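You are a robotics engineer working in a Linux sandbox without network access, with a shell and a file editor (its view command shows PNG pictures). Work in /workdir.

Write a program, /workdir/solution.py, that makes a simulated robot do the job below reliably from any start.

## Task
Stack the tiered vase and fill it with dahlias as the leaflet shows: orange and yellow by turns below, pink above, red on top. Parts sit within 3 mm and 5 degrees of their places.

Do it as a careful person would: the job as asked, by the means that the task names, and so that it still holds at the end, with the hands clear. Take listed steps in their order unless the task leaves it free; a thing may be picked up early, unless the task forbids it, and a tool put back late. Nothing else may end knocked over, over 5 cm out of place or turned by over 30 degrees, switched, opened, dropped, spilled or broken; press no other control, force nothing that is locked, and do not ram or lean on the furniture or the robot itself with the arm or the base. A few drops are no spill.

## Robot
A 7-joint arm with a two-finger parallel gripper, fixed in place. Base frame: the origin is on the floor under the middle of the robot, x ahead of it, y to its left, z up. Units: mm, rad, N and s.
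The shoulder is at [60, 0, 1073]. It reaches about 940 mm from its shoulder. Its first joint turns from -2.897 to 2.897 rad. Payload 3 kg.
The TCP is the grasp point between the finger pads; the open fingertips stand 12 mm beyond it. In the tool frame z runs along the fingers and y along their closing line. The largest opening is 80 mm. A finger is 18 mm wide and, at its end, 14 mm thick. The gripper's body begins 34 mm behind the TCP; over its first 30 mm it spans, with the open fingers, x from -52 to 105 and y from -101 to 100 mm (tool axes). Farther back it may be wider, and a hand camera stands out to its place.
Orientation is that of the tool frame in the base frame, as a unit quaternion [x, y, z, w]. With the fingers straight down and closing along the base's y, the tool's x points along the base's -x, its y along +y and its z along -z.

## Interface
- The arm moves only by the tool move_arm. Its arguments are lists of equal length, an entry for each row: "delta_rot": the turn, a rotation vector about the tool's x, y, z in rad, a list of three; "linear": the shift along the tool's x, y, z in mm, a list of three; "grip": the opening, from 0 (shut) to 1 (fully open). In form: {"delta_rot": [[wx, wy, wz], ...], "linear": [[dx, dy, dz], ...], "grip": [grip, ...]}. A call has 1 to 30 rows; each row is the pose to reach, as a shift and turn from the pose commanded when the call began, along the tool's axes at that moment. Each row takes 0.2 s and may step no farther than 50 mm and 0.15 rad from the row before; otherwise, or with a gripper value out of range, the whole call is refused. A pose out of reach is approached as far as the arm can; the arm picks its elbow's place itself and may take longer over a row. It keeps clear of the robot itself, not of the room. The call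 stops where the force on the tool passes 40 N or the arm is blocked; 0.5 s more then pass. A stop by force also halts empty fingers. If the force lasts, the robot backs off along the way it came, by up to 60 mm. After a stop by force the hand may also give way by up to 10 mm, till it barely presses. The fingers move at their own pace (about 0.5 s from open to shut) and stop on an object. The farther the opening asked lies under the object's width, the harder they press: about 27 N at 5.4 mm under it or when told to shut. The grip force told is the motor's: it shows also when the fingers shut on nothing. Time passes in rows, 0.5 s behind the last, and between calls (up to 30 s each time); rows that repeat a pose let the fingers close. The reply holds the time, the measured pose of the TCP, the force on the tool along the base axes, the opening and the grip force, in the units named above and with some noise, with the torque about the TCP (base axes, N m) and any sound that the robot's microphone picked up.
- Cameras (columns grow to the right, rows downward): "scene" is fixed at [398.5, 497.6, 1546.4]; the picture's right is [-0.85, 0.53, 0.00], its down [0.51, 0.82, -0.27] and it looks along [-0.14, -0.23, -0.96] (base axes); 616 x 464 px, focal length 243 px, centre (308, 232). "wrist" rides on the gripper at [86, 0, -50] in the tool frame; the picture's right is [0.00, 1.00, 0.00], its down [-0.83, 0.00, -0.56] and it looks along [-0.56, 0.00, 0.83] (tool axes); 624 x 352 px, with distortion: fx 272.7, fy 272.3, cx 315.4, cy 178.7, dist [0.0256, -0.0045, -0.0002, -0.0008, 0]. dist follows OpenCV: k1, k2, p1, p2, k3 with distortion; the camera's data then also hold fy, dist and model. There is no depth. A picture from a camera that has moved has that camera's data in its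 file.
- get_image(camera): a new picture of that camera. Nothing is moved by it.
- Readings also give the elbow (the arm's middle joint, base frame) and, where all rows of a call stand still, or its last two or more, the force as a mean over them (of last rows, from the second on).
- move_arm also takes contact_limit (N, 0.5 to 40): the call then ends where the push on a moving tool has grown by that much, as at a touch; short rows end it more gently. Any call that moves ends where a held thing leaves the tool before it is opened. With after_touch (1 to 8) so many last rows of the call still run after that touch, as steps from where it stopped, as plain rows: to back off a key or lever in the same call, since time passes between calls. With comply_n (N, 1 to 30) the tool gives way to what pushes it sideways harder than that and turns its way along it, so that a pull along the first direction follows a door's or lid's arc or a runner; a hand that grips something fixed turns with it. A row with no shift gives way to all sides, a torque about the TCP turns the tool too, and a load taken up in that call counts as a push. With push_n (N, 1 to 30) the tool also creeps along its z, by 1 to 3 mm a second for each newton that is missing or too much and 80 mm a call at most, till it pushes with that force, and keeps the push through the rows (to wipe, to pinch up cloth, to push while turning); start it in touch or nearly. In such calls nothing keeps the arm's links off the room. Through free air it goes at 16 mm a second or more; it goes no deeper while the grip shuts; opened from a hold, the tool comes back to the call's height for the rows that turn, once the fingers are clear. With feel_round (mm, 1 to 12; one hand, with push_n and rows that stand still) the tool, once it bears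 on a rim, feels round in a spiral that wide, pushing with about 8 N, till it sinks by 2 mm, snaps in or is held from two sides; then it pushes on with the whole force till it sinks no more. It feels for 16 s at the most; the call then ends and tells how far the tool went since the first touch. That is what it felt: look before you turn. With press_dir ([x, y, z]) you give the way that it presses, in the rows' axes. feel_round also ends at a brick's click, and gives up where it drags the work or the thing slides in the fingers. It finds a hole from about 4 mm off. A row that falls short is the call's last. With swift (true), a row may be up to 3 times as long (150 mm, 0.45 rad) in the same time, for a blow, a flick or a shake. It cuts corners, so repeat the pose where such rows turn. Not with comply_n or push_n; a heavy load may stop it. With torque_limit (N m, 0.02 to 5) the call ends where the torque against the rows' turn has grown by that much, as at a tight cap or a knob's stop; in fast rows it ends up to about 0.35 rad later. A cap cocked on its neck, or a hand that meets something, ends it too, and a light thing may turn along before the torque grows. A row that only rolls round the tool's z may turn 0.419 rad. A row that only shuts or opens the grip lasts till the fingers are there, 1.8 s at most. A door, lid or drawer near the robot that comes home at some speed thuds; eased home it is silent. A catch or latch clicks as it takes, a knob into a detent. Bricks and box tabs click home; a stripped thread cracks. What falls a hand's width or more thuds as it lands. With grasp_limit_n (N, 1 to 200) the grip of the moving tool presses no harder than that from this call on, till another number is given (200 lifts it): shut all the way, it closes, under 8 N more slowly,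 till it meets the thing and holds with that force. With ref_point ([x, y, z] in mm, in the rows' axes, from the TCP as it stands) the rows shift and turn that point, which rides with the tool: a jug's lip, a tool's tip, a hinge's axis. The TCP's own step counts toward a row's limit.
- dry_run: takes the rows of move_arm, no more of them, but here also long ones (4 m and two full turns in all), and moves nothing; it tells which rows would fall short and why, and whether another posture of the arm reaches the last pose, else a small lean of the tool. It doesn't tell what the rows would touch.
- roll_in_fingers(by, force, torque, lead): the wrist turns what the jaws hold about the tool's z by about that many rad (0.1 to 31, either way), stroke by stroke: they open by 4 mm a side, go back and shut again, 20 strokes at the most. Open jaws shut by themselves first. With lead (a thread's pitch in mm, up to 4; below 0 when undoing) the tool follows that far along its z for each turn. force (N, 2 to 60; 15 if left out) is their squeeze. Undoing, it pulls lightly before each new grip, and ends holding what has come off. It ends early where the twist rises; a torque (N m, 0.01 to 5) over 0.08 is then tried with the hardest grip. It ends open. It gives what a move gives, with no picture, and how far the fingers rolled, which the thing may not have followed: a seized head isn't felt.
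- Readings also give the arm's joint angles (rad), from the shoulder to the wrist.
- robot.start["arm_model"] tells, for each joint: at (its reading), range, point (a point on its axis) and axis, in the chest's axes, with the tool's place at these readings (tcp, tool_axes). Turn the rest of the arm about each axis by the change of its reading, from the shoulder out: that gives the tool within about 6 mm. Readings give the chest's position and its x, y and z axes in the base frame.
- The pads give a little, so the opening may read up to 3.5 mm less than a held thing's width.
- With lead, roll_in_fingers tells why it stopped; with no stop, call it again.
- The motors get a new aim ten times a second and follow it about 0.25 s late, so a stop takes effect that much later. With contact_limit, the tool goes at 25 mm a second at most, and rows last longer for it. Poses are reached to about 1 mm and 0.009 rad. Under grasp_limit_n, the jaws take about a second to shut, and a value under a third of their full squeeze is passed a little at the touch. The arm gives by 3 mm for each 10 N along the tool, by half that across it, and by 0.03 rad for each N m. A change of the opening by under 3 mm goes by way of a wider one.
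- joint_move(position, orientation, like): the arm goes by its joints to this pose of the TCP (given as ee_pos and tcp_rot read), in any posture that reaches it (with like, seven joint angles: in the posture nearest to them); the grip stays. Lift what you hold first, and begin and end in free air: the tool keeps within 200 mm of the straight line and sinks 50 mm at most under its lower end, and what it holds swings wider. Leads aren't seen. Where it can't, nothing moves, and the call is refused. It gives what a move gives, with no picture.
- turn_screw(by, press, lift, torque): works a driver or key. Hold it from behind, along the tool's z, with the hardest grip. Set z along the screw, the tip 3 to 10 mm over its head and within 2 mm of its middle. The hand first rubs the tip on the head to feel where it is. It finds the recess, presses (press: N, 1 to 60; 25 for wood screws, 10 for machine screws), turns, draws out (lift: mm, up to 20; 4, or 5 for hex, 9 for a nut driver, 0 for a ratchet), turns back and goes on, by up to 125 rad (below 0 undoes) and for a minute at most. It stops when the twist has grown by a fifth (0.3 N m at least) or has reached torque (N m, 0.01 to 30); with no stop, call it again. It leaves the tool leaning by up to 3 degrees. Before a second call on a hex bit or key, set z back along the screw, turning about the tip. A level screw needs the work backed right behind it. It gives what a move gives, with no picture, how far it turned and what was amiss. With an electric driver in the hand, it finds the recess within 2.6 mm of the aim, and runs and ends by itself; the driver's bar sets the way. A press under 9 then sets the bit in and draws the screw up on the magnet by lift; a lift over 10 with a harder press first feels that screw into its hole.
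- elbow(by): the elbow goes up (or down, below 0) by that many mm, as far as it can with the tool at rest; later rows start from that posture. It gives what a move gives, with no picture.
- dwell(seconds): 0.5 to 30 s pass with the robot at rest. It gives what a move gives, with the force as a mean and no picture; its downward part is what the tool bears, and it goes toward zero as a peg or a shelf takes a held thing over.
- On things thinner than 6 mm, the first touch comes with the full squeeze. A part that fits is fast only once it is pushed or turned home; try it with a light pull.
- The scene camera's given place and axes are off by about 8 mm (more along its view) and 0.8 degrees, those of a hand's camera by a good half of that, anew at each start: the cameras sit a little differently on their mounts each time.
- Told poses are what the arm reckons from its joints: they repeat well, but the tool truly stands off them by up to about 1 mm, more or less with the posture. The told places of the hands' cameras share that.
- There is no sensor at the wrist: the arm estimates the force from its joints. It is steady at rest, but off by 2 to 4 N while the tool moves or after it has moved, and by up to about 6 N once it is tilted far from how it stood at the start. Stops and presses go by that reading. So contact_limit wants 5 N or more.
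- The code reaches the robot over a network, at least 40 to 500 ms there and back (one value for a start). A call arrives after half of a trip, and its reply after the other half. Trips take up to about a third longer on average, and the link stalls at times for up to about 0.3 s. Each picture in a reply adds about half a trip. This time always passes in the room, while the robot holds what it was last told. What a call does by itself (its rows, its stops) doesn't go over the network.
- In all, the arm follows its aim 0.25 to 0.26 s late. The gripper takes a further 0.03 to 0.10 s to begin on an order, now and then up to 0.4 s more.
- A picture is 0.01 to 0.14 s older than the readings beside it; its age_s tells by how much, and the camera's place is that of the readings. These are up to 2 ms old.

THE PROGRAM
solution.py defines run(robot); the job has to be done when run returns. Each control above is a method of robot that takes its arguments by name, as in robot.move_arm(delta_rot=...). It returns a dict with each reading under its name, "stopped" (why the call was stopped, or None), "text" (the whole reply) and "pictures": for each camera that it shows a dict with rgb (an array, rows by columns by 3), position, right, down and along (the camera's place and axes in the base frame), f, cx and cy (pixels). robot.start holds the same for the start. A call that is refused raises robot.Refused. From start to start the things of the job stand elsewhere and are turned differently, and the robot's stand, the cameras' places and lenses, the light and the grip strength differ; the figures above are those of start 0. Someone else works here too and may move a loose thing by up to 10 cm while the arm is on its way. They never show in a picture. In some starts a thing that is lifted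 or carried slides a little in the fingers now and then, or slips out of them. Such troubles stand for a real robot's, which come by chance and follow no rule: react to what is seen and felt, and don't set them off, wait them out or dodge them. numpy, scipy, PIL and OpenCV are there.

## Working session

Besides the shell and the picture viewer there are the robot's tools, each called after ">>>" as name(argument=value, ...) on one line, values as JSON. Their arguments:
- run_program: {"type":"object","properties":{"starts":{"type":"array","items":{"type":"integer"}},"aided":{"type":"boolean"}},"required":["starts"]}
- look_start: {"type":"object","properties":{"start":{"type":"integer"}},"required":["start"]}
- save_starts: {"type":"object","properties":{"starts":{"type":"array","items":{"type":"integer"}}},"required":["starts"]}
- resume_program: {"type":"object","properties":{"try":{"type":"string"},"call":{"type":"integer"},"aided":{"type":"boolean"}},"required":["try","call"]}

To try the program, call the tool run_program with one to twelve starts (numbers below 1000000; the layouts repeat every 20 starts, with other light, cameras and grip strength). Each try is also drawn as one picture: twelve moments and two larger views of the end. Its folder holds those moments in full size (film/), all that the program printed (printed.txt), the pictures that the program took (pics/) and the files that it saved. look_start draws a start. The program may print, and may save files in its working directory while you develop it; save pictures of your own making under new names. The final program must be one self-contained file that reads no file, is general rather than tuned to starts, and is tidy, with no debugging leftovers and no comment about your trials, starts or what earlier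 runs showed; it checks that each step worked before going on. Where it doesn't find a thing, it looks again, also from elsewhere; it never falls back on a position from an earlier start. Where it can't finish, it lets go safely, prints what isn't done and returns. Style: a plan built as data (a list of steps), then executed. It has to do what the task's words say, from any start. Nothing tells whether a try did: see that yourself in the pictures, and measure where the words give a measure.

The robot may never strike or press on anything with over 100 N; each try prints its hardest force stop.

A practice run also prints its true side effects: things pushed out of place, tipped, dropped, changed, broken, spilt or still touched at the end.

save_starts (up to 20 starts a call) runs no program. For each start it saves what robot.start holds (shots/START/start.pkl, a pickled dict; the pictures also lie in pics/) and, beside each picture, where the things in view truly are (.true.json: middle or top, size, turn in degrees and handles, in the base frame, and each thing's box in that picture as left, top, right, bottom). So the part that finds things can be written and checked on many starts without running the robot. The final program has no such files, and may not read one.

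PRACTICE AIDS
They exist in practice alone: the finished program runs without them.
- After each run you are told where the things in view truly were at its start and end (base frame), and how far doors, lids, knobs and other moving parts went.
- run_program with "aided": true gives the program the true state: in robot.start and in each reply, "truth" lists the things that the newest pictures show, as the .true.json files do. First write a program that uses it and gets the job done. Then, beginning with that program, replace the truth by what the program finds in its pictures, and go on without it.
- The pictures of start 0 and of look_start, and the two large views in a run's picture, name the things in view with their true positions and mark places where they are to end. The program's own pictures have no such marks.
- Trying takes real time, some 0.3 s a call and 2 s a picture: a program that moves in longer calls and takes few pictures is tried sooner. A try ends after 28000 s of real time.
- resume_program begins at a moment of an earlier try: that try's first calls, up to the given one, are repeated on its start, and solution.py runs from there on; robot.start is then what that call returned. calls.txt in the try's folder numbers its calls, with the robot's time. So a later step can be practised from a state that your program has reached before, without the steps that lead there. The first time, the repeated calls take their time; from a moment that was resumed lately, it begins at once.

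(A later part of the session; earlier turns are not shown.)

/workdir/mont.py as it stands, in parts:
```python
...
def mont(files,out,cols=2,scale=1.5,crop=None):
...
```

```bash
cd /workdir && ls -la && cat lib0.py && cat geo.py
```

```text
total 76
drwxr-xr-x  7 agent agent 4096 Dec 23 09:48 .
drwxr-xr-x 22 root  root  4096 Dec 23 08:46 ..
-rw-r--r--  1 agent agent 1191 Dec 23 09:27 ex1.py
-rw-r--r--  1 agent agent 1847 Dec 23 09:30 ex2.py
-rw-r--r--  1 agent agent 1927 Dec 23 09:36 ex3.py
-rw-r--r--  1 agent agent 1885 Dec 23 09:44 ex4.py
-rw-r--r--  1 agent agent 4042 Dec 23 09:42 fitmid.py
-rw-r--r--  1 agent agent 3178 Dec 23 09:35 fitvase.py
-rw-r--r--  1 agent agent 2157 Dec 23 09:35 geo.py
-rw-r--r--  1 agent agent 1658 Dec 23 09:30 lib0.py
-rw-r--r--  1 agent agent  644 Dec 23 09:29 mont.py
drwxr-xr-x  2 agent agent 4096 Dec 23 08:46 pics
drwxr-xr-x 17 agent agent 4096 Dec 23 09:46 runs
drwxr-xr-x 22 agent agent 4096 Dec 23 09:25 shots
-rw-r--r--  1 agent agent 3543 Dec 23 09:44 solution.py
drwxr-xr-x  3 agent agent 4096 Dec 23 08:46 start0
-rw-r--r--  1 agent agent 1462 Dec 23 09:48 stat1.py
drwxr-xr-x  2 agent agent 4096 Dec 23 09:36 tmp
import numpy as np, time, pickle
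from scipy.spatial.transform import Rotation as Rot

def pose_of(r):
    return np.array(r['ee_pos'],float), Rot.from_quat(r['tcp_rot']).as_matrix()

def down(psi, pitch=0.0):
    """psi: azimuth the camera looks to; pitch>0 tips the fingers toward that azimuth"""
    R0=np.diag([-1.,1,-1])
    return Rot.from_euler('z',psi).as_matrix()@Rot.from_euler('y',-pitch).as_matrix()@R0

class Arm:
    def __init__(s,robot):
        s.r=robot; s.last=robot.start
        s.p,s.R=pose_of(robot.start); s.grip=1.0
        s.log=[]
    def go(s,p,R=None,grip=None,step=45,hold=0,**kw):
        p=np.array(p,float); R=s.R if R is None else R
        if grip is not None: s.grip=grip
        d=s.R.T@(p-s.p); w=Rot.from_matrix(s.R.T@R).as_rotvec()
        n=max(1,int(np.ceil(max(np.linalg.norm(d)/step,np.linalg.norm(w)/0.14))))
        f=[(i+1)/n for i in range(n)]+[1]*hold
        r=s.r.move_arm(delta_rot=[(w*k).tolist() for k in f],linear=[(d*k).tolist() for k in f],grip=[s.grip]*len(f),**kw)
        s.last=r
        s.p,s.R=p,R
        if r['stopped']:
            print('stopped',r['stopped']); s.p,s.R=pose_of(r)
        return r
    def cam(s,cpos,psi,pitch):
        R=down(psi,pitch)
        return s.go(np.array(cpos,float)-R@np.array([86,0,-50.]),R,hold=1)
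    def look(s,target,psi,pitch,dist,roll=0.0,up=0.12):
        R=down(psi,pitch)
        R=R@Rot.from_rotvec(np.array([1,0,0.])*roll).as_matrix()
        al=np.array([-0.5639,0,0.8258]); dn=np.array([-0.8258,0,-0.5639])
        v=al-up*dn; v/=np.linalg.norm(v)
        c=np.array(target,float)-dist*(R@v)
        return s.go(c-R@np.array([86,0,-50.]),R,hold=2)
import numpy as np, cv2, pickle
from scipy.spatial.transform import Rotation as Rot
from scipy.optimize import least_squares
from scipy.ndimage import map_coordinates
class View:
    def __init__(s,p):
        s.rgb=p['rgb'].astype(np.float32); s.R=np.array([p['right'],p['down'],p['along']]).T; s.p=np.array(p['position'],float)
        s.f=np.array([p['f'],p.get('fy',p['f'])]); s.c=np.array([p['cx'],p['cy']]); s.d=np.array(p.get('dist',np.zeros(5)))
        g=cv2.GaussianBlur(s.rgb,(0,0),0.6)
        s.ch={'blue':g[...,2]-g[...,0],'white':(g[...,2]+g[...,1])/2,'b':g[...,2],'green':g[...,1]-(g[...,0]+g[...,2])/2}
    def pose(s,m):
        return s.R@Rot.from_rotvec(m[:3]).as_matrix(), s.p+s.R@m[3:6]
    def proj(s,P,m,dp=0):
        R,p=s.pose(m); q=(P-p-dp)@R; x=q[:,0]/q[:,2]; y=q[:,1]/q[:,2]; r=x*x+y*y; k1,k2,p1,p2,k3=s.d
        k=1+k1*r+k2*r*r
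        return np.c_[x*k+2*p1*x*y+p2*(r+2*x*x), y*k+p1*(r+2*y*y)+2*p2*x*y]*s.f+s.c
def basis(a):
    u=np.cross(a,[0.3,0.9,0.1]); u/=np.linalg.norm(u); return u,np.cross(a,u)
def edges(v,m,P,T,O,ch,reach,dp=0):
    uv=v.proj(P,m,dp); t=v.proj(P+0.1*T,m,dp)-uv; n=np.c_[t[:,1],-t[:,0]]; n/=np.linalg.norm(n,axis=1)[:,None]
    n*=np.sign(((v.proj(P+0.1*O,m,dp)-uv)*n).sum(1))[:,None]
    s=np.arange(-reach-1,reach+1.01,0.5)
    X=uv[:,None]+n[:,None]*s[None,:,None]
    sg=-1 if ch[0]=='-' else 1
    pr=sg*map_coordinates(v.ch[ch.lstrip('-')],[X[...,1],X[...,0]],order=1,mode='nearest')
    g=pr[:,:-2]-pr[:,2:]; s=s[1:-1]
    i=np.clip(g.argmax(1),1,len(s)-2); k=np.arange(len(P))
    a,b,c=g[k,i-1],g[k,i],g[k,i+1]
    off=s[i]+0.5*np.clip(0.5*(a-c)/np.minimum(a-2*b+c,-1e-6),-1,1)
    ok=(b>=a)&(b>=c)&(b>5)&(uv[:,0]>4)&(uv[:,0]<v.rgb.shape[1]-5)&(uv[:,1]>4)&(uv[:,1]<v.rgb.shape[0]-5)
    return uv+n*off[:,None],n,ok
def Rz(a): return Rot.from_euler('z',a).as_matrix()
def cap(c,a,r,h,eye,n=24,r2=None,side=None):
    u,w=basis(a); th=np.arange(n)*2*np.pi/n; O=np.outer(np.cos(th),u)+np.outer(np.sin(th),w); T=np.cross(a,O)
    r2=r if r2 is None else r2
    low=((O*h-(r-r2)*a)*(eye-c-r*O)).sum(1)>0 if side is None else side
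    P=c+np.where(low[:,None],r2*O-h*a,r*O)
    return P,T,O,low
```

```bash
cd /workdir && cat fitvase.py && cat fitmid.py && cat mont.py && ls runs runs/007_start0 runs/007_start0/pics shots/0 shots/0/pics && cat shots/0/pics/*scene*.true.json | head -150
```

```text
from geo import *
import sys
o=pickle.load(open('runs/005_start0/ex.pkl','rb'))+pickle.load(open('runs/004_start0/ex1.pkl','rb'))
V=[View(r['pictures']['wrist']) for t,r,l in o if t.startswith('vase')]
names='x y yaw rm zm tilt rc hc rc2 hx hy zt rf zf rt rb zb bias rtube'.split()
g0=dict(x=283,y=561,yaw=np.radians(-9),rm=81.5,zm=823,tilt=np.radians(18),rc=8.7,hc=2.5,rc2=8.2,hx=12.7,hy=12.7,zt=808,rf=85,zf=765,rt=55,rb=60,zb=800,bias=0,rtube=7.5)
NV=len(V)
def model(g,eye,sides=None):
    out=[];S=[]
    R=Rz(g['yaw']); c0=np.array([g['x'],g['y'],0])
    for k in range(6):
        e=R@np.array([np.cos(k*np.pi/3),np.sin(k*np.pi/3),0]); a=e*np.sin(g['tilt'])+np.array([0,0,np.cos(g['tilt'])])
        c=c0+e*g['rm']+[0,0,g['zm']]
        P,T,O,low=cap(c,a,g['rc'],g['hc'],eye,r2=g['rc2'],side=None if sides is None else sides[k]); S.append(low)
        out.append((P,T,O,'blue','cap'))
        w=np.cross(a,eye-c); w/=np.linalg.norm(w)
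        for sg in (1,-1):
            P=c+sg*w*g['rtube']-np.outer(np.linspace(10,26,6),a)
            out.append((P,np.tile(a,(6,1)),np.tile(sg*w,(6,1)),'b','tube'))
    for k in range(4):
        Q=R@Rz(k*np.pi/2); t=np.linspace(-9,9,10)
        P=c0+[0,0,g['zt']]+np.outer(t,Q[:,1])+Q[:,0]*(g['hx'] if k%2==0 else g['hy'])
        out.append((P,np.tile(Q[:,1],(10,1)),np.tile(-Q[:,0],(10,1)),'white','hole'))
    P,T,O,low=cap(c0+[0,0,g['zf']],np.array([0,0,1.]),g['rf'],0,eye,n=72); out.append((P,T,O,'blue','foot'))
    return out,S
def unpack(x): return x[:6],dict(zip(names,x[6:6+len(names)])),x[6+len(names):].reshape(-1,3)
x=np.r_[np.zeros(6),[g0[n] for n in names],np.zeros(3*NV)]
x0=x.copy()
for it,reach in enumerate([10,8,5,4,3,2,2]):
    m,g,dp=unpack(x); obs=[]
    for v,d in zip(V,dp):
        eye=v.pose(m)[1]; M,S=model(g,eye)
        ob=[edges(v,m,P,T,O,ch,reach,d) for P,T,O,ch,nm in M]
        if it<3: ob=[(q,n,ok&(e[4]!='tube')) for (q,n,ok),e in zip(ob,M)]
        obs.append((eye,S,np.vstack([a[0] for a in ob]),np.vstack([a[1] for a in ob]),np.concatenate([a[2] for a in ob]),np.concatenate([[e[4]]*len(e[0]) for e in M])))
    def res(x):
        m,g,dp=unpack(x); r=[]
        for v,d,(eye,S,q,n,ok,nm) in zip(V,dp,obs):
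            P=np.vstack([e[0] for e in model(g,eye,S)[0]])
            r.append((((v.proj(P,m,d)-q)*n).sum(1)+g['bias']*(nm=='cap'))[ok])
        pri=(x-x0)[6:6+len(names)]*(0.01 if it>2 else 0.5)
        return np.r_[np.concatenate(r),pri,dp.ravel()*0.5*(1 if it>2 else 5)]
    s=least_squares(res,x,loss='cauchy',f_scale=max(0.35,reach/6),x_scale='jac',max_nfev=8); x=s.x
    m,g,dp=unpack(x)
    print(reach,np.median(abs(s.fun)).round(3),np.degrees(m[:3]).round(2),m[3:].round(2),{k:round(float(np.degrees(v) if k in('yaw','tilt') else v),2) for k,v in g.items()})
print(dp.round(2))
pickle.dump((m,g),open('tmp/vasefit.pkl','wb'))
ims=[]
for v,d in list(zip(V,dp))[:12:3]:
    im=cv2.resize(v.rgb.astype(np.uint8),None,fx=3,fy=3,interpolation=cv2.INTER_CUBIC)
    for e in model(g,v.pose(m)[1])[0]:
        for u in v.proj(e[0],m,d): cv2.circle(im,tuple(np.round(u*3+1).astype(int)),1,(0,255,0),-1)
    ims.append(im[:880,450:1400])
from mont import mont
mont(ims,'tmp/a.png',2,1)
from geo import *
from mont import mont
m,gv=pickle.load(open('tmp/vasefit.pkl','rb'))
o5=pickle.load(open('runs/005_start0/ex.pkl','rb'));o4=pickle.load(open('runs/004_start0/ex1.pkl','rb'));o6=pickle.load(open('runs/006_start0/ex.pkl','rb'))
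Z=np.array([0,0,1.])
def fit(V,g0,model,out,crop):
    names=list(g0); NV=len(V)
    def unpack(x): return dict(zip(names,x[:len(names)])),x[len(names):].reshape(-1,3)
    x=np.r_[[g0[n] for n in names],np.zeros(3*NV)]; x0=x.copy()
    for it,reach in enumerate([8,6,5,4,3,2,2]):
        g,dp=unpack(x); obs=[]
        for v,d in zip(V,dp):
            eye=v.pose(m)[1]; M,S=model(g,eye)
            ob=[edges(v,m,P,T,O,ch,reach,d) for P,T,O,ch,nm in M]
            if it<2: ob=[(q,n,ok&(e[4]=='cap')) for (q,n,ok),e in zip(ob,M)]
            obs.append((eye,S,np.vstack([a[0] for a in ob]),np.vstack([a[1] for a in ob]),np.concatenate([a[2] for a in ob]),np.concatenate([[e[4]]*len(e[0]) for e in M])))
        def res(x):
            g,dp=unpack(x); r=[]
            for v,d,(eye,S,q,n,ok,nm) in zip(V,dp,obs):
                P=np.vstack([e[0] for e in model(g,eye,S)[0]])
                r.append((((v.proj(P,m,d)-q)*n).sum(1)-0.16*(nm=='cap'))[ok])
            return np.r_[np.concatenate(r),(x-x0)[:len(names)]*(0.02 if it>1 else 0.5),dp.ravel()*0.7*(1 if it>2 else 5)]
        s=least_squares(res,x,loss='cauchy',f_scale=max(0.35,reach/6),x_scale='jac',max_nfev=8); x=s.x
    g,dp=unpack(x)
    print(np.median(abs(s.fun)).round(3),{k:round(float(np.degrees(v) if k in('yaw','tilt') else v),2) for k,v in g.items()})
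    print(dp.round(2).tolist())
    ims=[]
    for v,d in list(zip(V,dp))[-6:]:
        im=cv2.resize(v.rgb.astype(np.uint8),None,fx=3,fy=3,interpolation=cv2.INTER_CUBIC)
        for e in model(g,v.pose(m)[1])[0]:
            for u in v.proj(e[0],m,d): cv2.circle(im,tuple(np.round(u*3+1).astype(int)),1,(0,255,0),-1)
        c=(v.proj(np.array([[g['x'],g['y'],g['zt']-25]]),m)[0]*3).astype(int); c=np.clip(c,crop,[1872-crop,1056-crop])
        ims.append(im[c[1]-crop:c[1]+crop,c[0]-crop:c[0]+crop])
    mont(ims,out,3,300/crop)
def mid(g,eye,sides=None):
    out=[];S=[]; R=Rz(g['yaw']); c0=np.array([g['x'],g['y'],0])
    for k in range(4):
        e=R@Rz(np.pi/4+k*np.pi/2)[:,0]; a=e*np.sin(g['tilt'])+Z*np.cos(g['tilt']); c=c0+e*g['rm']+Z*g['zm']
        P,T,O,low=cap(c,a,g['rc'],5,eye,r2=g['rc2'],side=None if sides is None else sides[k]); S.append(low)
        out.append((P,T,O,'blue','cap'))
        w=np.cross(a,eye-c); w/=np.linalg.norm(w)
        for sg in (1,-1):
            P=c+sg*w*g['rtube']-np.outer(np.linspace(12,36,8),a)
            out.append((P,np.tile(a,(8,1)),np.tile(sg*w,(8,1)),'b','tube'))
    P,T,O,low=cap(c0+Z*g['zt'],Z,g['rn'],g['hn'],eye,n=48,side=None if sides is None else sides[4]); S.append(low); out.append((P,T,O,'blue','cap'))
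    P,T,O,low=cap(c0+Z*g['zt'],Z,g['ri'],0,eye,n=36); k=(O@(eye-c0))>0 if sides is None else sides[5]; S.append(k); out.append((P[k],T[k],-O[k],'blue','in'))
    return out,S
def top(g,eye,sides=None):
    out=[];S=[]; c0=np.array([g['x'],g['y'],0])
    P,T,O,low=cap(c0+Z*g['zt'],Z,g['rn'],g['hn'],eye,n=36,side=None if sides is None else sides[0]); S.append(low); out.append((P,T,O,'blue','cap'))
    P,T,O,low=cap(c0+Z*g['zb'],Z,g['rb'],g['hb'],eye,n=48,r2=g['rb2'],side=None if sides is None else sides[1]); S.append(low); out.append((P,T,O,'b','belly'))
    return out,S
W=lambda r:View(r['pictures']['wrist'])
V=[W(r) for t,r,l in o5 if t.startswith('mid') and t not in('mid_grip','mid_lift','mid_lift_s','mid_back')]+[W(r) for t,r,l in o4 if t.startswith('mid')]+[W(r) for t,r,l in o6 if t in('mid_pre','mid_at')]
fit(V,dict(x=58,y=517,yaw=np.radians(5),rm=41.7,zm=835,tilt=np.radians(17),rc=9.25,rc2=7.5,rtube=7.9,zt=853,rn=18,hn=9,ri=10.5),mid,'tmp/a.png',300)
V=[W(r) for t,r,l in o5 if t.startswith('top')]+[W(r) for t,r,l in o4 if t=='top']+[W(r) for t,r,l in o6 if t in('top_pre','top_pre2','top_at')]
fit(V,dict(x=462,y=465,zt=826.5,rn=10,hn=7,zb=799,rb=21,hb=12,rb2=19),top,'tmp/b.png',150)
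import sys
from PIL import Image
import numpy as np
def mont(files,out,cols=2,scale=1.5,crop=None):
    ims=[Image.open(f).convert('RGB') if isinstance(f,str) else Image.fromarray(f) for f in files]
    if crop: ims=[i.crop(crop) for i in ims]
    ims=[i.resize((int(i.width*scale),int(i.height*scale)),Image.BICUBIC) for i in ims]
    w=max(i.width for i in ims);h=max(i.height for i in ims)
    rows=(len(ims)+cols-1)//cols
    M=Image.new('RGB',(w*cols,h*rows))
    for k,i in enumerate(ims): M.paste(i,((k%cols)*w,(k//cols)*h))
    M.save(out)
if __name__=='__main__':
    mont(sys.argv[4:],sys.argv[1],int(sys.argv[2]),float(sys.argv[3]))
runs:
002_start1
003_start0
004_start0
005_start0
006_start0
007_start0
007_start1
007_start10
007_start13
007_start14
007_start16
007_start2
007_start4
007_start5
007_start6

runs/007_start0:
calls.txt
ex.pkl
film
film.png
pics
printed.txt
solution.py

runs/007_start0/pics:
000_scene.json
000_scene.png
000_wrist.json
000_wrist.png
003_wrist.json
003_wrist.png
006_wrist.json
006_wrist.png
008_wrist.json
008_wrist.png
011_wrist.json
011_wrist.png
013_wrist.json
013_wrist.png
016_wrist.json
016_wrist.png
018_wrist.json
018_wrist.png
021_wrist.json
021_wrist.png
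023_wrist.json
023_wrist.png
025_wrist.json
025_wrist.png
028_wrist.json
028_wrist.png
032_wrist.json
032_wrist.png
034_wrist.json
034_wrist.png
036_wrist.json
036_wrist.png
039_wrist.json
039_wrist.png
043_scene.json
043_scene.png
045_scene.json
045_scene.png

shots/0:
pics
start.pkl

shots/0/pics:
000_scene.json
000_scene.png
000_scene.true.json
000_wrist.json
000_wrist.png
000_wrist.true.json
{"time_s": 0.0, "things": [{"name": "tiered vase", "centre": [283.0, 561.0, 793.0], "size": [179.0, 170.0, 66.0], "yaw": -9.0, "tilt": 0, "foot_top_z": [760.0, 826.0], "box": [330, 268, 389, 333]}, {"name": "spouted tier", "centre": [58.0, 517.0, 811.0], "size": [77.0, 77.0, 84.0], "yaw": 5.0, "tilt": 0, "foot_top_z": [769.0, 853.0], "box": [396, 228, 431, 261]}, {"name": "top tier", "centre": [462.0, 465.0, 798.0], "size": [42.0, 40.0, 58.0], "yaw": 5.0, "tilt": 0, "foot_top_z": [769.0, 826.0], "box": [283, 298, 298, 313]}, {"name": "orange dahlia", "centre": [531.0, 534.0, 829.0], "size": [41.0, 41.0, 118.0], "yaw": 5.0, "tilt": 3, "foot_top_z": [769.0, 889.0], "box": [270, 335, 287, 352]}, {"name": "yellow dahlia", "centre": [-139.0, 470.0, 829.0], "size": [41.0, 41.0, 118.0], "yaw": 5.0, "tilt": 3, "foot_top_z": [769.0, 889.0], "box": [449, 186, 469, 202]}, {"name": "orange dahlia", "centre": [-82.0, 566.0, 829.0], "size": [41.0, 41.0, 118.0], "yaw": 5.0, "tilt": 3, "foot_top_z": [769.0, 889.0], "box": [455, 222, 477, 237]}, {"name": "yellow dahlia", "centre": [606.0, 454.0, 829.0], "size": [41.0, 41.0, 118.0], "yaw": 5.0, "tilt": 3, "foot_top_z": [769.0, 889.0], "box": [230, 325, 247, 342]}, {"name": "orange dahlia", "centre": [672.0, 460.0, 829.0], "size": [41.0, 41.0, 118.0], "yaw": 5.0, "tilt": 3, "foot_top_z": [769.0, 889.0], "box": [208, 342, 228, 360]}, {"name": "yellow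 dahlia", "centre": [-148.0, 560.0, 829.0], "size": [41.0, 41.0, 118.0], "yaw": 5.0, "tilt": 3, "foot_top_z": [769.0, 889.0], "box": [472, 208, 493, 223]}, {"name": "pink dahlia", "centre": [-16.0, 572.0, 829.0], "size": [41.0, 41.0, 118.0], "yaw": 5.0, "tilt": 3, "foot_top_z": [769.0, 889.0], "box": [440, 236, 461, 251]}, {"name": "pink dahlia", "centre": [-72.0, 480.0, 829.0], "size": [41.0, 41.0, 118.0], "yaw": 5.0, "tilt": 3, "foot_top_z": [769.0, 889.0], "box": [434, 201, 454, 216]}, {"name": "pink dahlia", "centre": [662.0, 546.0, 829.0], "size": [41.0, 41.0, 118.0], "yaw": 5.0, "tilt": 3, "foot_top_z": [769.0, 889.0], "box": [227, 369, 246, 388]}, {"name": "pink dahlia", "centre": [539.0, 444.0, 829.0], "size": [41.0, 41.0, 118.0], "yaw": 5.0, "tilt": 3, "foot_top_z": [769.0, 889.0], "box": [251, 306, 267, 323]}, {"name": "red dahlia", "centre": [598.0, 544.0, 829.0], "size": [41.0, 41.0, 118.0], "yaw": 5.0, "tilt": 3, "foot_top_z": [769.0, 889.0], "box": [249, 355, 266, 374]}]}
```

View /workdir/start0/pics/000_scene.png

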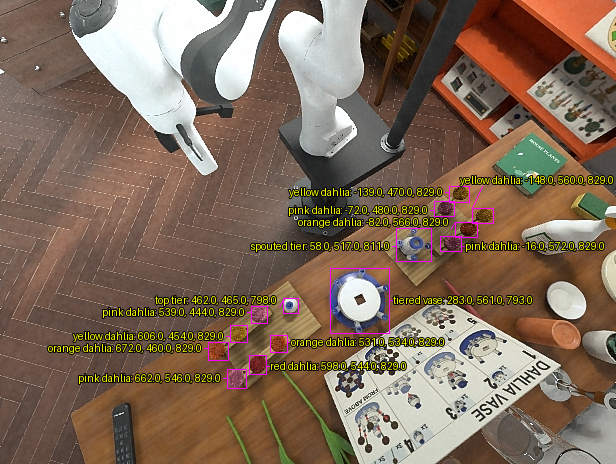

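```bash
cd /workdir && cat ex4.py && cat runs/007_start0/calls.txt | head -60 && python -c "
import pickle
from mont import mont
o=pickle.load(open('runs/007_start0/ex.pkl','rb'))
print([t for t,r,l in o])
mont([r['pictures']['wrist']['rgb'] for t,r,l in o[:9]],'tmp/a.png',3,1)
"
```

```text
def run(robot):
    a=Arm(robot); out=[]
    def shot(tag,cam='wrist'):
        r=robot.get_image(camera=cam)
        out.append((tag,r,a.last)); print(tag,a.last['ee_pos'],a.last['joint angles'],a.last['finger_gap'],a.last['wrist_force'],a.last['elbow'])
    D=np.radians
    T=robot.start['truth']
    get=lambda n:np.array([t for t in T if t['name']==n][0]['centre'],float)
    V=get('tiered vase'); F=np.array([t['centre'] for t in T if t['name'].endswith('dahlia')])
    e=get('top tier')-get('spouted tier'); ax=np.arctan2(e[1],e[0])+D(5); ex=np.array([np.cos(ax),np.sin(ax),0]); ey=np.array([-ex[1],ex[0],0])
    n=ax+D(90)
    a.go([a.p[0],a.p[1],1150])
    a.look(V-40*ey,n,D(-10),430,up=0.15); shot('survey')
    for psi,pitch,dist in [(-80,0,230),(0,-25,210),(0,15,230),(80,0,230)]:
        a.look(V+[0,0,20],n+D(psi),D(pitch),dist); shot(f'vase_{psi}_{pitch}')
    a.look(V-280*ex-50*ey+[0,0,40],n,D(-15),290,up=0.12); shot('left')
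    a.look(V+280*ex-50*ey+[0,0,40],n,D(-15),290,up=0.12); shot('right')
    for t in T:
        if t['name'].endswith('dahlia') and (np.array(t['centre'])-V)@ex>0 and (np.array(t['centre'])-V)@ex<350:
            a.go([t['centre'][0],t['centre'][1],940],down(ax),grip=0.75,hold=2); shot('hover_'+t['name'])
    a.go(V+[0,0,220],down(n))
    for t in T:
        if t['name'].endswith('dahlia') and (np.array(t['centre'])-V)@ex<-330:
            a.go([t['centre'][0],t['centre'][1],940],down(ax+np.pi),grip=0.75,hold=2); shot('hover_'+t['name'])
    c=robot.start['pictures']['scene']
    if abs(c['position'][0]-398.5)<0.2:
        a.go([300,380,1200],down(D(5)),grip=1)
        for k,(psi,pitch,roll) in enumerate([(0,85,90),(0,85,180)]):
            R=down(D(5),D(85))@Rot.from_euler('z',D(roll)*(1 if k==0 else 0.99)).as_matrix()
            a.go([470,440,1300],R,hold=2); shot(f'hand{k}','scene')
    pickle.dump(out,open('ex.pkl','wb'))
1 1.1 s move_arm
2 4.6 s move_arm
3 4.9 s get_image
4 8.6 s move_arm
5 8.9 s get_image
6 12.6 s move_arm
7 12.9 s get_image
8 15.4 s move_arm
9 15.8 s get_image
10 19.4 s move_arm
11 19.8 s get_image
12 23.4 s move_arm
13 23.8 s get_image
14 27.9 s move_arm
15 28.2 s get_image
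16 32.1 s move_arm
17 32.5 s get_image
18 34.5 s move_arm
19 34.9 s get_image
20 36.7 s move_arm
21 37.1 s get_image
22 39.2 s move_arm
23 39.5 s get_image
24 43.0 s move_arm
25 46.6 s move_arm
26 47.0 s get_image
27 49.1 s move_arm
28 49.5 s get_image
29 51.3 s move_arm
30 51.7 s get_image
31 53.8 s move_arm
32 54.2 s get_image
33 59.7 s move_arm
34 64.0 s move_arm
35 64.5 s get_image
36 65.9 s move_arm
37 66.3 s get_image
['survey', 'vase_-80_0', 'vase_0_-25', 'vase_0_15', 'vase_80_0', 'left', 'right', 'hover_orange dahlia', 'hover_yellow dahlia', 'hover_pink dahlia', 'hover_red dahlia', 'hover_yellow dahlia', 'hover_orange dahlia', 'hover_yellow dahlia', 'hover_pink dahlia', 'hand0', 'hand1']
```

View /workdir/tmp/a.png

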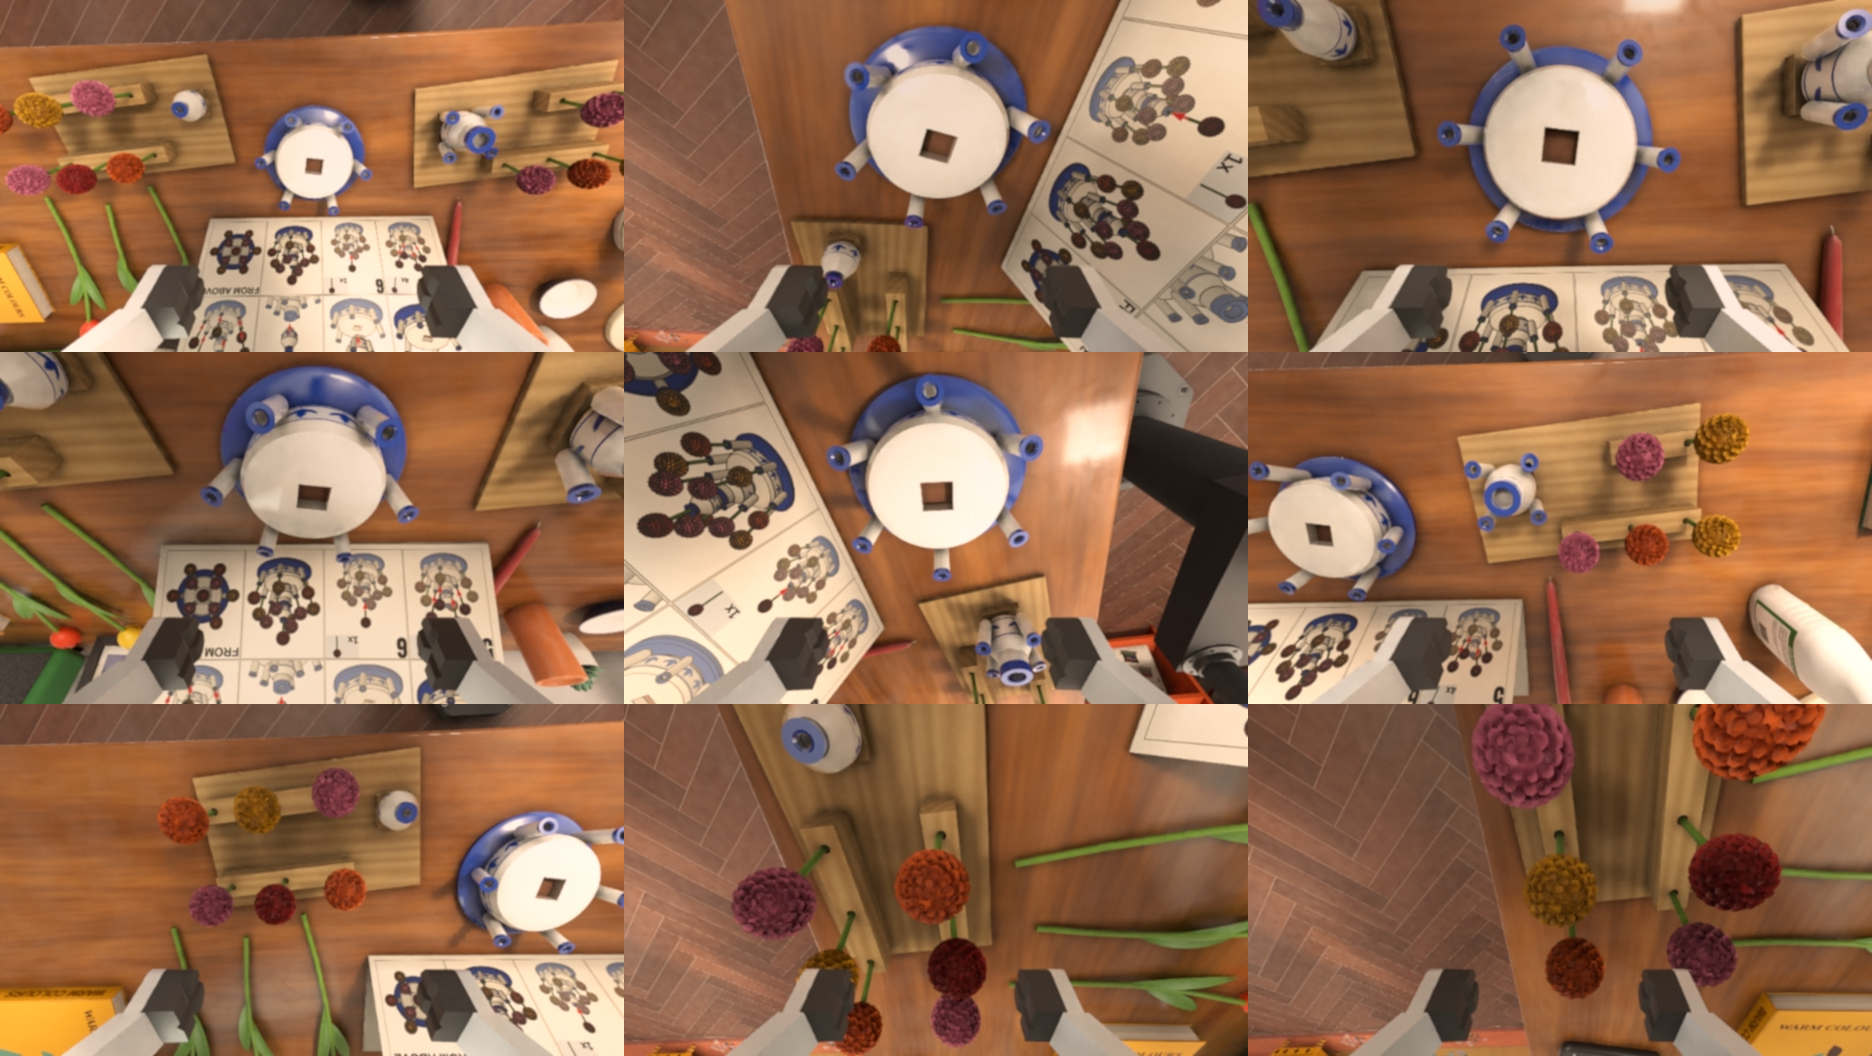

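```bash
cd /workdir && python -c "
import pickle
from mont import mont
o=pickle.load(open('runs/005_start0/ex.pkl','rb'))
o6=pickle.load(open('runs/006_start0/ex.pkl','rb'))
print([t for t,r,l in o]);print([t for t,r,l in o6])
mont([r['pictures']['wrist']['rgb'] for t,r,l in o if t in ('fl_at','fl_lift','fl_lift2','mid_lift')]+[r['pictures']['wrist']['rgb'] for t,r,l in o6 if t in ('top_pre','top_at')],'tmp/a.png',2,1.5)
for t,r,l in o:
    if t=='fl_lift': print(r['truth'], l['ee_pos'], l['text'])
"; cat stat1.py; grep -o 'leaflet[^}]*}' -r runs/*/printed.txt | head -3; cat shots/0/pics/000_wrist.true.json | head -c 600
```

```text
['vase_0_0_200', 'vase_0_-25_190', 'vase_45_0_190', 'vase_90_-34_170', 'vase_90_0_170', 'vase_90_20_190', 'vase_135_0_190', 'vase_180_0_200', 'vase_180_-25_190', 'vase_225_-20_200', 'vase_180_-25_260', 'vase_90_-20_300', 'mid_45_0_175', 'mid_90_-34_180', 'mid_90_0_170', 'mid_135_0_175', 'mid_180_0_175', 'mid_pre', 'mid_at', 'mid_grip', 'mid_lift', 'mid_lift_s', 'mid_back', 'top_0_0_190', 'top_90_-34_195', 'top_90_0_190', 'top_180_0_190', 'fl_pre', 'fl_at', 'fl_grip', 'fl_lift', 'fl_lift2', 'fl_lift3', 'fl_s']
['mid_pre', 'mid_at', 'mid_grip', 'mid_lift', 'mid_show', 'mid_showw', 'mid_over', 'mid_over2', 'mid_in', 'mid_rel', 'mid_done', 'top_pre', 'top_pre2', 'top_at', 'top_grip', 'top_lift', 'top_show', 'top_showw', 'top_over', 'top_over2', 'top_in', 'top_rel', 'top_done', 'all_0_0_200', 'all_90_-34_200', 'all_90_20_220', 'all_180_0_200']
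[{'name': 'tiered vase', 'centre': [283.0, 561.0, 793.0], 'size': [179.0, 170.0, 66.0], 'yaw': -9.0, 'tilt': 0, 'foot_top_z': [760.0, 826.0]}, {'name': 'spouted tier', 'centre': [59.0, 517.0, 811.0], 'size': [77.0, 77.0, 84.0], 'yaw': 5.0, 'tilt': 0, 'foot_top_z': [769.0, 853.0]}, {'name': 'top tier', 'centre': [462.0, 465.0, 798.0], 'size': [42.0, 40.0, 58.0], 'yaw': 5.0, 'tilt': 0, 'foot_top_z': [769.0, 826.0]}, {'name': 'orange dahlia', 'centre': [531.0, 534.0, 829.0], 'size': [41.0, 41.0, 118.0], 'yaw': 5.0, 'tilt': 3, 'foot_top_z': [769.0, 889.0]}, {'name': 'yellow dahlia', 'centre': [606.0, 453.0, 890.0], 'size': [41.0, 41.0, 118.0], 'yaw': 5.0, 'tilt': 3, 'foot_top_z': [829.0, 950.0]}, {'name': 'orange dahlia', 'centre': [672.0, 460.0, 829.0], 'size': [41.0, 41.0, 118.0], 'yaw': 5.0, 'tilt': 3, 'foot_top_z': [769.0, 889.0]}, {'name': 'pink dahlia', 'centre': [662.0, 546.0, 829.0], 'size': [41.0, 41.0, 118.0], 'yaw': 5.0, 'tilt': 3, 'foot_top_z': [769.0, 889.0]}, {'name': 'pink dahlia', 'centre': [539.0, 444.0, 829.0], 'size': [41.0, 41.0, 118.0], 'yaw': 5.0, 'tilt': 3, 'foot_top_z': [769.0, 889.0]}, {'name': 'red dahlia', 'centre': [598.0, 544.0, 829.0], 'size': [41.0, 41.0, 118.0], 'yaw': 5.0, 'tilt': 3, 'foot_top_z': [769.0, 889.0]}, {'name': 'short dahlia rack', 'centre': [560.0, 494.0, 781.0], 'size': [270.0, 170.0, 42.0], 'yaw': 5.0, 'tilt': 0, 'foot_top_z': [760.0, 802.0]}] [606.4, 453.3, 929.5] clock: 117.3
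ee_pos: [606.4, 453.3, 929.5]
tcp_rot: [-0.043, 0.999, -0.001, 0.0]
wrist_force: [-0.3, -1.0, 0.4]
moment: [0.11, -0.01, -0.16]
finger_gap: 40.0
grasp_force: 10.2
joint angles: [0.25, 0.73, 0.576, 1.491, -0.433, 1.052, 0.841]
elbow: [303.1, 108.0, 1261.9]
joints allow a turn about the tool's z of: [1.396, -4.712]
chest position: [0.2, 0.0, 1072.9]
chest axes: [[1.0, 0.0, 0.0], [0.0, 1.0, 0.0], [0.0, 0.0, 1.0]]
from geo import *
np.set_printoptions(precision=2,suppress=True,linewidth=200)
def lc(c): 
    l=np.log(c+8); return np.stack([l[...,0]-l[...,1],l[...,1]-l[...,2]],-1)
for s in [0,1,2,16,4,5,6,10,13,14]:
    o=pickle.load(open(f'runs/007_start{s}/ex.pkl','rb')); D={}
    for t,r,l in o:
        if t not in('left','right','survey'): continue
        v=View(r['pictures']['wrist']); g=cv2.GaussianBlur(v.rgb,(0,0),1.0)
        def patch(P,rad):
            u=v.proj(np.array([P],float),np.zeros(6))[0].astype(int)
            if not(15<u[0]<610 and 15<u[1]<250): return None
            return g[u[1]-rad:u[1]+rad+1,u[0]-rad:u[0]+rad+1].reshape(-1,3)
        for x in r['truth']:
            c=x['centre']
            if x['name'].endswith('dahlia') and t!='survey': k,p=x['name'][:3],patch([c[0],c[1],868],9)
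            elif x['name']=='tiered vase' and t=='survey':
                k,p='wh',patch([c[0]+30,c[1]+20,812],4); D['tab']=[np.r_[np.median(lc(g[:240]).reshape(-1,2),0),0]]
            elif x['name'].endswith('rack') and t!='survey': k,p='rack',patch([c[0],c[1],769],5)
            else: continue
            if p is not None: D.setdefault(k,[]).append(np.r_[np.median(lc(p),0),np.median(p[:,0])])
    print(s,' '.join(f"{k}:{np.min(D[k],0)[0]:.2f}..{np.max(D[k],0)[0]:.2f},{np.min(D[k],0)[1]:.2f}..{np.max(D[k],0)[1]:.2f}" if len(D[k])>1 else f"{k}:{D[k][0][0]:.2f},{D[k][0][1]:.2f}" for k in ['ora','yel','pin','red','tab','rack','wh'] if k in D))
{"time_s": 0.0, "things": [{"name": "tiered vase", "centre": [283.0, 561.0, 793.0], "size": [179.0, 170.0, 66.0], "yaw": -9.0, "tilt": 0, "foot_top_z": [760.0, 826.0]}, {"name": "spouted tier", "centre": [58.0, 517.0, 811.0], "size": [77.0, 77.0, 84.0], "yaw": 5.0, "tilt": 0, "foot_top_z": [769.0, 853.0]}, {"name": "top tier", "centre": [462.0, 465.0, 798.0], "size": [42.0, 40.0, 58.0], "yaw": 5.0, "tilt": 0, "foot_top_z": [769.0, 826.0], "box": [624, 92, 639, 124]}, {"name": "orange dahlia", "centre": [531.0, 534.0, 829.0], "size": [41.0, 41.0, 118.0], "yaw": 5.0, "tilt": 3, "foot_top_z": [76
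```

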